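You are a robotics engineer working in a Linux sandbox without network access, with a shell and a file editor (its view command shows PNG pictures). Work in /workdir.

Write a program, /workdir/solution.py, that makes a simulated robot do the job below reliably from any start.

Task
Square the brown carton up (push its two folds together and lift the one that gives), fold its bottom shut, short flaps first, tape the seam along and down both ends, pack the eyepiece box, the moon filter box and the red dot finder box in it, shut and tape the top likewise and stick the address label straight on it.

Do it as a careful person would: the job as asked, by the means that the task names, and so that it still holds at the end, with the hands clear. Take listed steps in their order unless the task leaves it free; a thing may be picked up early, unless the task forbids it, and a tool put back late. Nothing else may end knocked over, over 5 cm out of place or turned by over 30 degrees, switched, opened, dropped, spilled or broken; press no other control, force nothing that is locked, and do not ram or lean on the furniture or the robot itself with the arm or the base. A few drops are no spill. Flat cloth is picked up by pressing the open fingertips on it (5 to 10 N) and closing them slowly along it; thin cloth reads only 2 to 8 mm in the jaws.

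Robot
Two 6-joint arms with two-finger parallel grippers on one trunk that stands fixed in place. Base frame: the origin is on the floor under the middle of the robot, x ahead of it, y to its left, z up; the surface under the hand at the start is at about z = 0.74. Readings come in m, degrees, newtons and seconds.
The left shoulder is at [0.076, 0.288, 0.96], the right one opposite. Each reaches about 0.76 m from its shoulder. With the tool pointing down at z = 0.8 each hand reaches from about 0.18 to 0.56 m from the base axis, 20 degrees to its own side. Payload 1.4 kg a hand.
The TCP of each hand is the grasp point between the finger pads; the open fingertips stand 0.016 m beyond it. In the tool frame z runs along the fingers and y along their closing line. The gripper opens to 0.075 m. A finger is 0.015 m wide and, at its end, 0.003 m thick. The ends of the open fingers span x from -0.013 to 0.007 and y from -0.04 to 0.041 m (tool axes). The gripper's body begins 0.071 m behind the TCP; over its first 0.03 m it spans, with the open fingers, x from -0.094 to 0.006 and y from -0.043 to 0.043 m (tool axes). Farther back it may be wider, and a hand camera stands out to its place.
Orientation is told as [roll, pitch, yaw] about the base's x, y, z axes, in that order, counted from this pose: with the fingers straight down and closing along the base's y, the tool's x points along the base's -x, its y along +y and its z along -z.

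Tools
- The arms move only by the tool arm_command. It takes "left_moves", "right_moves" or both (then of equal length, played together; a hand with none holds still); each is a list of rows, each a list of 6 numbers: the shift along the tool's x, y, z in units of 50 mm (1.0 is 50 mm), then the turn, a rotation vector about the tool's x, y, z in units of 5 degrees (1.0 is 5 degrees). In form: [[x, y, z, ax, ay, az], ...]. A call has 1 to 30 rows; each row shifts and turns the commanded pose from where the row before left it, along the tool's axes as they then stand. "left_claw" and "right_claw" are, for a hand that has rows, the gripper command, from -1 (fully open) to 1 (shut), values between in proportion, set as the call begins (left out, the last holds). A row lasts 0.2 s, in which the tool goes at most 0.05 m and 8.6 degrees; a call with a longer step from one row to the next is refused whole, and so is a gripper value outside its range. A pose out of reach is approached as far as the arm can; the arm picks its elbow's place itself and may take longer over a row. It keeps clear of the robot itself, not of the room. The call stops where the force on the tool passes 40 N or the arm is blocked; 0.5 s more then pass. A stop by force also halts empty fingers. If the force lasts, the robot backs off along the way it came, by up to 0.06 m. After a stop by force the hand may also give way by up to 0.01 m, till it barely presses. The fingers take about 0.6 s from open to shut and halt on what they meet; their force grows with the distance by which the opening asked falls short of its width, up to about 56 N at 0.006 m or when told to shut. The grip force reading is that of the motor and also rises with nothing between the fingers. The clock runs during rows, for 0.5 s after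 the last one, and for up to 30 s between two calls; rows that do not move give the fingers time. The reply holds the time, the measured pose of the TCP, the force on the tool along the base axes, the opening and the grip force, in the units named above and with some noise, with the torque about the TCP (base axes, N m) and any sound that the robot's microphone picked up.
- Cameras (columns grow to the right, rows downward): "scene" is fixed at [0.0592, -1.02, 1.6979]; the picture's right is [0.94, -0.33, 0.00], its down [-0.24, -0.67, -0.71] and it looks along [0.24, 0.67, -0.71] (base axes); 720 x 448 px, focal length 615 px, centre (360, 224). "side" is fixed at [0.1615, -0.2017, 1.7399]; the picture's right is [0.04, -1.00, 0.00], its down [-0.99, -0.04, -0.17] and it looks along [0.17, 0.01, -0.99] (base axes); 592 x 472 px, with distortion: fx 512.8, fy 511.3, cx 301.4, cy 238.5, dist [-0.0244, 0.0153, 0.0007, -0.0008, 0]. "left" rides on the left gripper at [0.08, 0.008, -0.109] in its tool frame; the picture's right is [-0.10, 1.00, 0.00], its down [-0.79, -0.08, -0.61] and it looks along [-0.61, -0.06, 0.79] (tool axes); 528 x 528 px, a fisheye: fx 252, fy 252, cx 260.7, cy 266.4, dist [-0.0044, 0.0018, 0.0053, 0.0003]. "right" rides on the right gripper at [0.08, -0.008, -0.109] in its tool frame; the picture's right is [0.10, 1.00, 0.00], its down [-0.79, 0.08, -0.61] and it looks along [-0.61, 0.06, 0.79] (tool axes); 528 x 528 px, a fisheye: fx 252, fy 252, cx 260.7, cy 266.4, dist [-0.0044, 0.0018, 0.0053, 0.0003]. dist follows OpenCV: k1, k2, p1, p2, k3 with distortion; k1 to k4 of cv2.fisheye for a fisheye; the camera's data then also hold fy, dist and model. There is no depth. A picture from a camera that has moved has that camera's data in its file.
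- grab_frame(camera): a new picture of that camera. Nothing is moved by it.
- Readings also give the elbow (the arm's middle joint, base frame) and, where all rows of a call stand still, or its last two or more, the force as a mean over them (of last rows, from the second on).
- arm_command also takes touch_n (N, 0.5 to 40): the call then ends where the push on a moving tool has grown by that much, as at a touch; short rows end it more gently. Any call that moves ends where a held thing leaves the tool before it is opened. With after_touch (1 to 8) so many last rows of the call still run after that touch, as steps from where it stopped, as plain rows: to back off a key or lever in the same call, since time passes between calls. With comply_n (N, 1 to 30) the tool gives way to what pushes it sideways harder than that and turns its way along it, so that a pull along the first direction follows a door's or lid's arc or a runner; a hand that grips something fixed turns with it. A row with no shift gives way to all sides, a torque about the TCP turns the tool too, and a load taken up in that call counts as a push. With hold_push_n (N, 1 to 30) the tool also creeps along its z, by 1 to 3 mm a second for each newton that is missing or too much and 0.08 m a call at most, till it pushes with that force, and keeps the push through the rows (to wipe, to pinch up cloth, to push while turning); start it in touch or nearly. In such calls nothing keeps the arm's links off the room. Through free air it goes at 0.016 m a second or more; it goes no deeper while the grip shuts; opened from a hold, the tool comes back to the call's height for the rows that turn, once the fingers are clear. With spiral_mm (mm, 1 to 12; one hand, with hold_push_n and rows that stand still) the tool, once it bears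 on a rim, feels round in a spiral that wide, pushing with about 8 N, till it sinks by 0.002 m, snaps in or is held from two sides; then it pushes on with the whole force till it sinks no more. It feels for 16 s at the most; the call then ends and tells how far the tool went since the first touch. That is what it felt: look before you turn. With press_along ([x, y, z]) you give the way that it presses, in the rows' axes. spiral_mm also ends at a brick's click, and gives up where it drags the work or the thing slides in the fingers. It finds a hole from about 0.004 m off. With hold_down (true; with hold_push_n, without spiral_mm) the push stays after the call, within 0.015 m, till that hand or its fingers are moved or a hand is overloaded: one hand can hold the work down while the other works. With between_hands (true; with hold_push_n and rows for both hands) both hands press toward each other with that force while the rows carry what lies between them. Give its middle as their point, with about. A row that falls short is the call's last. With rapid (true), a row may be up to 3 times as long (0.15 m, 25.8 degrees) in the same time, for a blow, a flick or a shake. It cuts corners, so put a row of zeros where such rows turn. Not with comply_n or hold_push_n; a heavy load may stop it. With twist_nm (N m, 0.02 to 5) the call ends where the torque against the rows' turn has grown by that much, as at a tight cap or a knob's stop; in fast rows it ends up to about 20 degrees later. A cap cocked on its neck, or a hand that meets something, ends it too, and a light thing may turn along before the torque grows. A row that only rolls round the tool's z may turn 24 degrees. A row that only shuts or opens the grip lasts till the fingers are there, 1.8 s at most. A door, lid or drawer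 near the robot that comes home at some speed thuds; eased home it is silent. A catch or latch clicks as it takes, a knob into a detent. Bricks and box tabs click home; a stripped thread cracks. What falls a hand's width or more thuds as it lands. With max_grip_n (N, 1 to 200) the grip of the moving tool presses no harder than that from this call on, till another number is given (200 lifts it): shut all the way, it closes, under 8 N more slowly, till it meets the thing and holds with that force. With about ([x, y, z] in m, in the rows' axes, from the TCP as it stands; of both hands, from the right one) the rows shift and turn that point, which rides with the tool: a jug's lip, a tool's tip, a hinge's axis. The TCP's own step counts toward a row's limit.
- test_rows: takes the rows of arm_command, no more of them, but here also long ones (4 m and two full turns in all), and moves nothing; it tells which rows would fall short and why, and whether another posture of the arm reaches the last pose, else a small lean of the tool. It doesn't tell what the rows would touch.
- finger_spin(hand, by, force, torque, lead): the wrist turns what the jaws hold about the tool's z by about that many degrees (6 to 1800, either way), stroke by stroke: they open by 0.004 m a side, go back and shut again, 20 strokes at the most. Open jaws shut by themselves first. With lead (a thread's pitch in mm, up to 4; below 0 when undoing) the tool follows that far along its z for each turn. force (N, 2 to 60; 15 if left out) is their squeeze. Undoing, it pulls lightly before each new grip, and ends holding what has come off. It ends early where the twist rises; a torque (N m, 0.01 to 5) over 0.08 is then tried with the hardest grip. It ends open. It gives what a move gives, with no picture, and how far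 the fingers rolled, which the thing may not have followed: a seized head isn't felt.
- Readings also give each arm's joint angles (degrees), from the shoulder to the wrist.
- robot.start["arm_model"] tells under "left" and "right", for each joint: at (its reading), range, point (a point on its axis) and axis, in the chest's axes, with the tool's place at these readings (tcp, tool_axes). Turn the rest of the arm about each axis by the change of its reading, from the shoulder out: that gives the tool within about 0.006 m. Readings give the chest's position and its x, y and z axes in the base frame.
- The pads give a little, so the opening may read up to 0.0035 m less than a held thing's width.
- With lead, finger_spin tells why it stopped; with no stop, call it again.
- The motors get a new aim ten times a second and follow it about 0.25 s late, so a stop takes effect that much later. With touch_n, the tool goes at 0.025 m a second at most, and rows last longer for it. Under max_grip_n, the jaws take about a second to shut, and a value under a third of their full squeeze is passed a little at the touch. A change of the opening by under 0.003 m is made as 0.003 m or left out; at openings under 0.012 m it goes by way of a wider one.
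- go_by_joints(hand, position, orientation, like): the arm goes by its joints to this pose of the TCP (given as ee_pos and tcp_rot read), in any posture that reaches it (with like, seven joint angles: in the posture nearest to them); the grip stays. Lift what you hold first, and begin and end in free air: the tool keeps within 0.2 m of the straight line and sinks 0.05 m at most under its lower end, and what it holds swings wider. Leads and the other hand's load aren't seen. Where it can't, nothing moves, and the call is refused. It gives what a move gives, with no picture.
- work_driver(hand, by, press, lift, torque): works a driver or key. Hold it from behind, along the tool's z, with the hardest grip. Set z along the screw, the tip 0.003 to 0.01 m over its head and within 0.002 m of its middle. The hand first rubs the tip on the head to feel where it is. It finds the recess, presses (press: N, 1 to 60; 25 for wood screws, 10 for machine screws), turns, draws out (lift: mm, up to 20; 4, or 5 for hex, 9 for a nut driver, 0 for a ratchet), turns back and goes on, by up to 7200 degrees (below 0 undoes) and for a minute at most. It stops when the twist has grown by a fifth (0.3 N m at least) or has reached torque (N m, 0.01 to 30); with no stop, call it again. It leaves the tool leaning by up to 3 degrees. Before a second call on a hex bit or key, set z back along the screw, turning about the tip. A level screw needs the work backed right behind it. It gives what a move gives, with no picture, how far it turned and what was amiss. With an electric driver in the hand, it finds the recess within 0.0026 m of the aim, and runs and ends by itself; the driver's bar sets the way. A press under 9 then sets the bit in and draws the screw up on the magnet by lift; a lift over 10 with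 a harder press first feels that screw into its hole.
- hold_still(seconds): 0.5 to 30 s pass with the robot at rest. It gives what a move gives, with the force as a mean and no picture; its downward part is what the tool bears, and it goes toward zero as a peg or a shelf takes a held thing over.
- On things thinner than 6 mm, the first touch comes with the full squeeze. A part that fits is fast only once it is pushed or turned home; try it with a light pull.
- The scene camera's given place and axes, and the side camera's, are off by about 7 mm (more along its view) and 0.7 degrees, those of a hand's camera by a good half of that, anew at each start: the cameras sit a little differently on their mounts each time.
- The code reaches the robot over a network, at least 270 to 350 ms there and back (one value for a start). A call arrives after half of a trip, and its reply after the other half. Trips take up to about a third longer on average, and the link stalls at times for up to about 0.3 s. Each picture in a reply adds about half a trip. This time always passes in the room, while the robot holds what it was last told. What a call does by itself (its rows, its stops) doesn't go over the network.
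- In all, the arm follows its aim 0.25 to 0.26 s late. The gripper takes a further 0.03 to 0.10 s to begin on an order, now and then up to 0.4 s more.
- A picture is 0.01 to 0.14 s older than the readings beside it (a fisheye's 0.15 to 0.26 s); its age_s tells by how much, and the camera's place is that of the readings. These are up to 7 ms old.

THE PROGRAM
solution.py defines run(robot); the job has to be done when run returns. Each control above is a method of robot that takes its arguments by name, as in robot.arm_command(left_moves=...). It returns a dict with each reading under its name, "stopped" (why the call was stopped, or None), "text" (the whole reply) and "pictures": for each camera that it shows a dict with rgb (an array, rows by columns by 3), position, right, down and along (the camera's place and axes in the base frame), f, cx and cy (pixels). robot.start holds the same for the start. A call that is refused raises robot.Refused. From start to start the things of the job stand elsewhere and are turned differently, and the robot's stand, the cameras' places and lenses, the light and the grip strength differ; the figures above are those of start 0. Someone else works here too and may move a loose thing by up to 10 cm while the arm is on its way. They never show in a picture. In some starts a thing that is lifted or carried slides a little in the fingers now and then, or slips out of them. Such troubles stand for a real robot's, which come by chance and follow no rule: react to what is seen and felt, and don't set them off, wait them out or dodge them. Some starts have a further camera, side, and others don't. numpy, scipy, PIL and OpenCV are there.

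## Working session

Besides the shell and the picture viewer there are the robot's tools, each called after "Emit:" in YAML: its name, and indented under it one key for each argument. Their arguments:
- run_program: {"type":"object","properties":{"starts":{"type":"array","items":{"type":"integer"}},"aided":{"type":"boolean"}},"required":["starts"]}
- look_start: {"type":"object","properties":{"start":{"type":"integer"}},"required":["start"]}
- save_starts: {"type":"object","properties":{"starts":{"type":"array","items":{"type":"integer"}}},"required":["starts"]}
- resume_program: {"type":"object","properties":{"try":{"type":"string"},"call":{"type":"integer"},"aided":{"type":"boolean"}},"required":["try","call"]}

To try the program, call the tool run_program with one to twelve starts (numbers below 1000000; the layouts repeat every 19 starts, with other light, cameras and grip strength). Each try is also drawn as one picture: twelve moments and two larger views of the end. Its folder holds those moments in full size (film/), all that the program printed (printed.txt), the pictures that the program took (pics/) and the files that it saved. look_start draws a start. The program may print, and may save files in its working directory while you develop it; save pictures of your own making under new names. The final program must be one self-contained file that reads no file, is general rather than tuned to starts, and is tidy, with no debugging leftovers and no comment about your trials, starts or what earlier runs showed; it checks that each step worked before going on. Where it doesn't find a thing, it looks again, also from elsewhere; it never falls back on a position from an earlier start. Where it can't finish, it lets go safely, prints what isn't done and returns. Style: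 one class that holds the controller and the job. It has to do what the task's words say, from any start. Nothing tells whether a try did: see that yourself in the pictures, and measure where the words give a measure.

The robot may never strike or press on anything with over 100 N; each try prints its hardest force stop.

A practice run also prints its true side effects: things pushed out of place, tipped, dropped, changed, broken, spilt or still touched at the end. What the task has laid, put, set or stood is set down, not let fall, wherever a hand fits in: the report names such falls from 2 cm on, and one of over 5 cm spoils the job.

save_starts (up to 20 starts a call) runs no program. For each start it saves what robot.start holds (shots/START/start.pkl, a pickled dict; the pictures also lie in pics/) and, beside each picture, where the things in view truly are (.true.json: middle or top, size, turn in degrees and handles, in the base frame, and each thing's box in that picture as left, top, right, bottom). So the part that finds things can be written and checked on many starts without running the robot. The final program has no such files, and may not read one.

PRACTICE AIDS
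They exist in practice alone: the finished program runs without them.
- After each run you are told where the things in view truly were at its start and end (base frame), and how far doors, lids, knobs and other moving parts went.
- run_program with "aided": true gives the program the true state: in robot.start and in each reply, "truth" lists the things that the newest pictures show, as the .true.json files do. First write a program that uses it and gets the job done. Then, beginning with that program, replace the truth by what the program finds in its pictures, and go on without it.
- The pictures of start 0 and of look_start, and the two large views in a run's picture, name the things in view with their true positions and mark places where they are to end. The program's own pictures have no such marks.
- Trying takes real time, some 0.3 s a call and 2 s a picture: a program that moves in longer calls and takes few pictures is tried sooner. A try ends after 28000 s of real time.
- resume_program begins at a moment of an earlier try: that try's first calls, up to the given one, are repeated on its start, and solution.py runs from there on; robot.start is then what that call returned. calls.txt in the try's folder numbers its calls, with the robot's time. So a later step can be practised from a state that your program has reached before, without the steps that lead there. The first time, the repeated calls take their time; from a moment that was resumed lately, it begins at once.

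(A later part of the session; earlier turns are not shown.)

View /tmp/v.png

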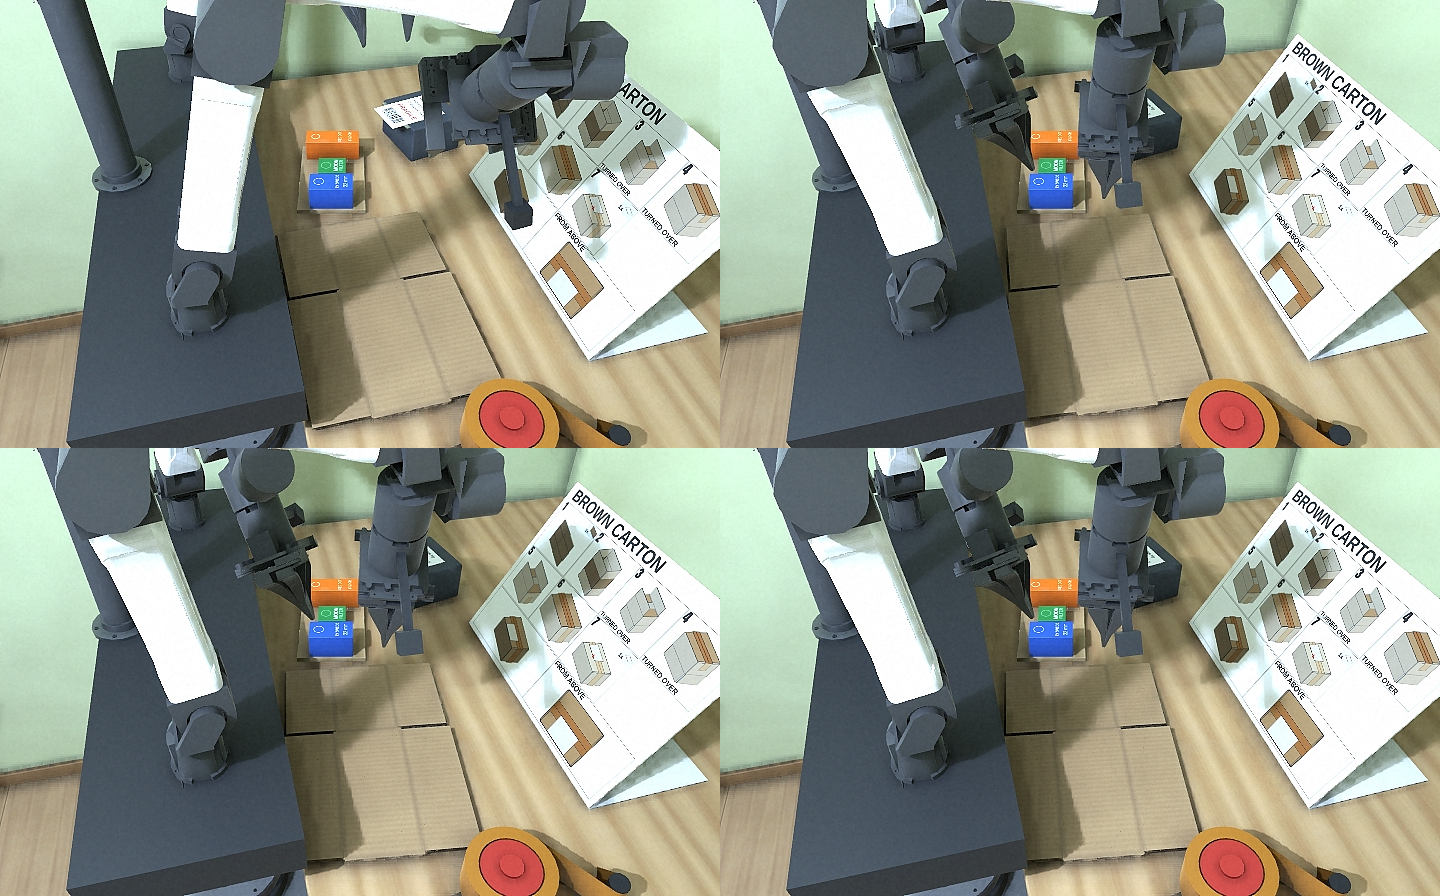

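```bash
cd /workdir; wc src/*.py; cat src/a_geometry.py src/b_things.py
```

```text
   203   1198   8387 src/a_geometry.py
   138    674   5300 src/b_things.py
   381   2467  21726 src/c_vision.py
   213   1230  10704 src/d_planning.py
   328   2721  19214 src/e_strokes.py
   341   2057  19122 src/f_control.py
   704   3934  37602 src/g_job.py
  2308  14281 122055 total
"""Erects a flat carton, tapes its bottom, packs it, tapes its top and labels it.

Lengths are in metres, forces in newtons, joint angles in radians and all other angles in degrees.
"""
import contextlib
import copy
import itertools
from collections import namedtuple
from functools import lru_cache, partial

import cv2
import numpy as np
from scipy.interpolate import interp1d
from scipy.sparse.csgraph import dijkstra
from scipy.spatial.transform import Rotation, Slerp

X, Y, Z = np.eye(3)
LEFT, RIGHT = HANDS = ("left", "right")
SIDE, OTHER = {LEFT: 1, RIGHT: -1}, {LEFT: RIGHT, RIGHT: LEFT}
TABLE = 0.74


# ---------------------------------------------------------------- geometry

Box = namedtuple("Box", "centre half axes")


def vec(*values):
    return np.array(values, float)


def norm(v):
    return np.sqrt(dot(v, v))


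def dot(a, b):
    return np.einsum("...i,...i", a, b)


def cross(a, b):
    return (a * b.take((1, 2, 0), -1) - a.take((1, 2, 0), -1) * b).take((1, 2, 0), -1)


def unit(v):
    return v / (norm(v)[..., None] + 1e-12)


def cos(degrees):
    return np.cos(np.radians(degrees))


def sin(degrees):
    return np.sin(np.radians(degrees))


def heading(yaw):
    return vec(cos(yaw), sin(yaw), 0)


def turn(axis, degrees):
    return Rotation.from_rotvec(np.multiply.outer(np.radians(degrees), axis)).as_matrix()


def wrapped(degrees, period=360):
    return (degrees + period / 2) % period - period / 2


def block(centre, size, axes=np.eye(3)):
    return Box(vec(*centre), vec(*size) / 2, axes)


def placed(boxes, origin, axes):
    return [Box(origin + axes @ box.centre, box.half, axes @ box.axes) for box in boxes]


def distance(points, boxes, most=0.13):
    """Signed distance from each point to the nearest box."""
    flat = np.ascontiguousarray(points.reshape(-1, 3).T, np.float32)
    low, high, nearest = flat.min(1), flat.max(1), np.full(flat.shape[1], most, np.float32)
    for centre, half, axes in boxes:
        if not (np.maximum(low - centre, centre - high) - np.abs(axes) @ half).max() > most:
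            beyond = np.abs(np.float32(axes.T) @ flat - np.float32(centre @ axes)[:, None]) - np.float32(half)[:, None]
            nearest = np.minimum(nearest, np.sqrt((np.maximum(beyond, 0) ** 2).sum(0)) + np.minimum(beyond.max(0), 0))
    return nearest.reshape(points.shape[:-1])


def hidden(points, eye, boxes):
    """Whether a box stands between the eye and each point."""
    result = np.zeros(len(points), bool)
    for centre, half, axes in boxes:
        start, way = (eye - centre) @ axes, (points - eye) @ axes + 1e-12
        inner = np.maximum(half - 0.0002, 0)
        near, far = (-inner - start) / way, (inner - start) / way
        enter, leave = np.minimum(near, far).max(1), np.maximum(near, far).min(1)
        result |= (enter < leave) & (enter < 1) & (leave > 0)
    return result


# ---------------------------------------------------------------- the arms

JOINT_RANGE = np.radians([[-148, 173], [-88, 118], [21.5, 169], [-88, 88], [2, 178], [-118, 118]])
JOINT_STIFFNESS = vec(80, 80, 80, 10, 10, 10)
UPPER_ARM, FOREARM, FOREARM_KINK = 0.264, 0.2522, np.radians(13.75)
TOOL_DOWN = np.diag([-1.0, 1.0, -1.0])
TIP = 0.016
OPEN = 0.075

Arm = namedtuple("Arm", "tcp axes pivots spindles")


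def forward(hand, joints):
    """The tool's pose and each joint's place and axis, for one or many sets of joint angles."""
    side = SIDE[hand]
    q = np.moveaxis(joints, -1, 0)[..., None]
    out = X * np.cos(q[0]) - side * Y * np.sin(q[0])
    across = cross(Z, out)

    def pitched(angle):
        return out * np.sin(angle) + Z * np.cos(angle)

    base = vec(0.06, 0.3 * side, 0.96) + 0 * out
    shoulder = base + 0.02 * out
    elbow = shoulder + UPPER_ARM * pitched(q[1])
    wrist = elbow + FOREARM * pitched(q[1] + q[2] - FOREARM_KINK)
    link = pitched(q[1] + q[2] + q[3])
    head = wrist + 0.074 * link
    z = link * np.sin(q[4]) - side * across * np.cos(q[4])
    unrolled = cross(across, link)
    x = unrolled * np.cos(q[5]) - side * cross(z, unrolled) * np.sin(q[5])
    return Arm(head + 0.1663 * z + 0.044 * x, np.stack([x, cross(z, x), z], -1),
               np.stack([base, shoulder, elbow, wrist, head, head], -2),
               np.stack([-side * Z + 0 * out, across, across, across, -side * unrolled, -side * z], -2))


def inverse(hand, tcp, axes):
    """Joint angles for one or many tool poses; NaN where the arm is too short."""
    side = SIDE[hand]
    x, z = axes[..., 0], axes[..., 2]
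    head = tcp - 0.1663 * z - 0.044 * x - vec(0.06, 0.3 * side, 0.96)
    out = unit(head * vec(1, 1, 0))
    across = cross(Z, out)
    pitch = (np.arctan2(dot(z, out), z[..., 2]) + 1) % (2 * np.pi) - 1
    reach, rise = dot(head, out) - 0.02 - 0.074 * np.sin(pitch), head[..., 2] - 0.074 * np.cos(pitch)
    with np.errstate(invalid="ignore"):
        bend = np.arccos((reach ** 2 + rise ** 2 - UPPER_ARM ** 2 - FOREARM ** 2) / (2 * UPPER_ARM * FOREARM))
    lift = np.arctan2(reach, rise) - np.arctan2(FOREARM * np.sin(bend), UPPER_ARM + FOREARM * np.cos(bend))
    unrolled = cross(across, out * np.sin(pitch)[..., None] + Z * np.cos(pitch)[..., None])
    return np.stack([-side * np.arctan2(out[..., 1], out[..., 0]), lift, bend + FOREARM_KINK,
                     pitch - lift - bend - FOREARM_KINK, np.arccos(np.clip(-side * dot(z, across), -1, 1)),
                     -side * np.arctan2(dot(x, cross(z, unrolled)), dot(x, unrolled))], -1)


def leeway(joints):
    """Degrees to the nearest joint limit; that of the elbow keeps it from being stretched."""
    room = np.minimum(joints - JOINT_RANGE[:, 0], JOINT_RANGE[:, 1] - joints)
    return np.degrees(np.nan_to_num(room.min(-1), nan=-1))


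def levers(arm, point):
    """How fast a point on the hand moves with each joint."""
    return cross(arm.spindles, point[..., None, :] - arm.pivots)


def fingertip(axes, way, width=0.0):
    """The fingertips' foremost point along a way, from the TCP."""
    corners = [(x, y * (width / 2 + 0.003), TIP) for x in (-0.013, 0.007) for y in (-1, 1)]
    corners = vec(*corners) @ np.swapaxes(axes, -1, -2)
    weight = np.exp(corners @ unit(way) / 0.0007)[..., None]
    return (weight * corners).sum(-2) / weight.sum(-2)


@lru_cache(64)
def hand_spheres(hand, width):
    """Spheres (x, y, z, radius; tool frame) that fill the fingers, the gripper's body and the camera."""
    spheres = []
    for depth, count in ((0.08, 2), (0.18, 3), (0.3, 3), (0.45, 4), (0.62, 4), (0.8, 5), (1.0, 5)):
        radius = 0.0015 + 0.0115 * depth
        for x, side in itertools.product(np.linspace(0.007 - radius, -0.007 - 0.080 * depth ** 1.25, count), (-1, 1)):
            spheres.append((x, side * (width / 2 + radius), 0.0145 - 0.0725 * depth, min(radius, 0.013 + 0.05 * x)))
    spheres += [(x, y, -0.074, 0.014) for x in np.linspace(-0.008, -0.081, 4) for y in np.linspace(-0.034, 0.034, 4)]
    spheres += [(-0.044, 0, z, 0.03) for z in (-0.1, -0.135, -0.17)]
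    spheres += [(x, 0.008 * SIDE[hand], -0.113, 0.011) for x in np.linspace(0.005, 0.065, 6)]
    return vec(*spheres, (0.088, 0.008 * SIDE[hand], -0.117, 0.019))


def arm_spheres(hand, joints, tool):
    """Centres and radii of spheres that fill the whole arm, with the given ones on its tool."""
    arm = forward(hand, joints)
    base, shoulder, elbow, wrist, head, _ = np.moveaxis(arm.pivots, -2, 0)
    across, outward = arm.spindles[..., 1, :], SIDE[hand] * arm.spindles[..., 4, :]
    knee = elbow + 0.058 * cross(unit(wrist - elbow), across) + 0.014 * unit(wrist - elbow)
    hinge = (elbow + knee) / 2 + 0.02 * unit(wrist - elbow)
    links = [(head + 0.045 * outward, head + 0.072 * outward, 2, 0.034), (wrist, head + 0.05 * outward, 2, 0.036),
             (knee, wrist, 7, 0.04), (hinge - 0.04 * across, hinge + 0.04 * across, 2, 0.05), (shoulder, elbow, 6, 0.045),
             (base - 0.045 * Z, base - 0.09 * Z, 2, 0.055)]
    centres = [start[..., None, :] + np.arange(count)[:, None] / (count - 1) * (end - start)[..., None, :] for start, end, count, _ in links]
    radii = [np.full(count, radius) for _, _, count, radius in links]
    carried = arm.tcp[..., None, :] + tool[:, :3] @ np.swapaxes(arm.axes, -1, -2)
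    return np.concatenate([carried] + centres, -2), np.concatenate([tool[:, 3]] + radii)


TRUNK = [block((0.03, 0, 0.8175), (0.284, 0.864, 0.079)), block((-0.045, 0, 1.3), (0.06, 0.06, 0.9))]


# ---------------------------------------------------------------- the things

LENGTH, WIDTH, HEIGHT, FLAP, PLY = 0.21, 0.15, 0.101, 0.075, 0.0035
HINGE, LID = (0.051, 0.047), 0.0527
GOODS = {"eyepiece box": ((0.044, 0.075, 0.044), "blue"),
         "moon filter box": ((0.045, 0.05, 0.025), "green"),
         "red dot finder box": ((0.04, 0.1, 0.04), "orange")}
BOARD = (0.19, 0.12, 0.009)
LABEL = (0.076, 0.114, 0.0006)
BUTT, REEL, ROLLER = vec(-0.14, -0.017, 0), vec(0.036, 0.01, 0), vec(0.1415, -0.05, 0)


@lru_cache(64)
def carton_parts(corner, *flaps):
    """Four walls, four upper flaps and four lower flaps, each four in the order -y, +x, +y, -x."""
    half_side = WIDTH / 2 * heading(corner)
    corners = [x * LENGTH / 2 * X + y * half_side for x, y in ((-1, -1), (1, -1), (1, 1), (-1, 1))]
    parts = [None] * 12
    for i in range(4):
        start, end = corners[i], corners[(i + 1) % 4]
        middle, along, span = (start + end) / 2, unit(end - start), norm(end - start)
        out = vec(along[1], -along[0], 0)
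        parts[i] = block(middle + out * PLY / 2, (span, PLY, HEIGHT), np.column_stack([along, -out, Z]))
        for index, up in ((i, Z), (4 + i, -Z)):
            way, face = up * cos(flaps[index]) - out * sin(flaps[index]), out * cos(flaps[index]) + up * sin(flaps[index])
            parts[4 + index] = block(middle + HINGE[i % 2] * up + FLAP / 2 * way + PLY / 2 * cos(flaps[index]) * out,
                                     (span - 0.008, PLY, FLAP), np.column_stack([along, face, way]))
    return parts


def drum(centre, radius, height, count):
    width = 2 * radius * np.tan(np.pi / 2 / count)
    return [block(centre, (2 * radius, width, height), turn(Z, 180 * i / count)) for i in range(count)]


def solid(*size):
    return [block((0, 0, 0), size)]


@lru_cache
def gun_parts():
    return [block((-0.088, -0.017, 0), (0.128, 0.02, 0.03)), *drum(REEL, 0.052, 0.047, 6),
            *drum(REEL, 0.035, 0.053, 5), block(ROLLER, (0.022, 0.022, 0.052))]


def feeder_parts():
    return [block((0, 0, 0), LABEL), block((0, 0.029, -0.039), (0.117, 0.107, 0.072))]


def sign_parts():
    return [block((0.074, 0, 0.128), (0.002, 0.418, 0.296), turn(Y, 30))]


def table_parts():
    """The top, from its front corner at the room's wall."""
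    return [block((0.4, -0.8, -0.02), (0.8, 1.6, 0.04))]


def wall_parts():
    return [block((0.4, 0.115, 0.5), (1.6, 0.2, 1.4))]


class Thing:
    """Boxes with a state: x, y, z, yaw, pitch, roll and the numbers that its shape depends on."""

    def __init__(self, parts, position, yaw=0, pitch=0, roll=0, shape=(), colour=None):
        self.parts, self.colour = parts, colour
        self.state = vec(*position, yaw, pitch, roll, *shape)

    @property
    def centre(self):
        return self.state[:3].copy()

    @property
    def yaw(self):
        return self.state[3]

    @property
    def axes(self):
        return Rotation.from_euler("ZYX", self.state[3:6], degrees=True).as_matrix()

    @property
    def boxes(self):
        return placed(self.parts(*self.state[6:]), self.centre, self.axes)

    @property
    def face(self):
        """Points on the upper face of its first box, which is the one that has its colour."""
        centre, half, axes = self.boxes[0]
        return centre + (vec(*itertools.product(*[np.linspace(-0.85, 0.85, 6)] * 2, [1])) * half) @ axes.T

    @property
    def points(self):
        """Points along its edges."""
        return self.centre + edge_points(self.parts, *self.state[6:]) @ self.axes.T

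    def changed(self, index, values):
        other = copy.copy(self)
        other.state = self.state.copy()
        other.state[index] = values
        return other

    def posed(self, centre, axes):
        return self.changed(slice(6), np.r_[centre, Rotation.from_matrix(axes).as_euler("ZYX", degrees=True)])


class Outline:
    """Points along the edges of a thing, which follow it when its state changes."""

    def __init__(self, thing, step):
        boxes, rows = thing.boxes, []
        for (index, box), axis in itertools.product(enumerate(boxes), range(3)):
            count = int(2 * box.half[axis] / step + 0.3)
            along, first, second = np.roll(np.eye(3), -axis, 0)
            for a, b, i in itertools.product((-first, first), (-second, second), range(count)):
                rows.append((index, a + b + along * ((2 * i + 1) / count - 1), along, a, b))
        self.owner = np.array([row[0] for row in rows])
        self.local = np.array([row[1:] for row in rows])
        points = self.of(thing)[:, 0]
        free = np.all([(self.owner == i) | (distance(points, [box]) > 0.0001) for i, box in enumerate(boxes)], 0)
        self.owner, self.local = self.owner[free], self.local[free]

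    def of(self, thing):
        """For each point: its place, the way of its edge and the normals of the two faces that meet there."""
        centres, halves, axes = (np.array(column)[self.owner] for column in zip(*thing.boxes))
        edges = self.local.copy()
        edges[:, 0] *= halves
        edges = edges @ np.swapaxes(axes, 1, 2)
        edges[:, 0] += centres
        return edges



@lru_cache(64)
def edge_points(parts, *shape):
    thing = Thing(parts, (0, 0, 0), shape=shape)
    return Outline(thing, 0.025).of(thing)[:, 0]
```

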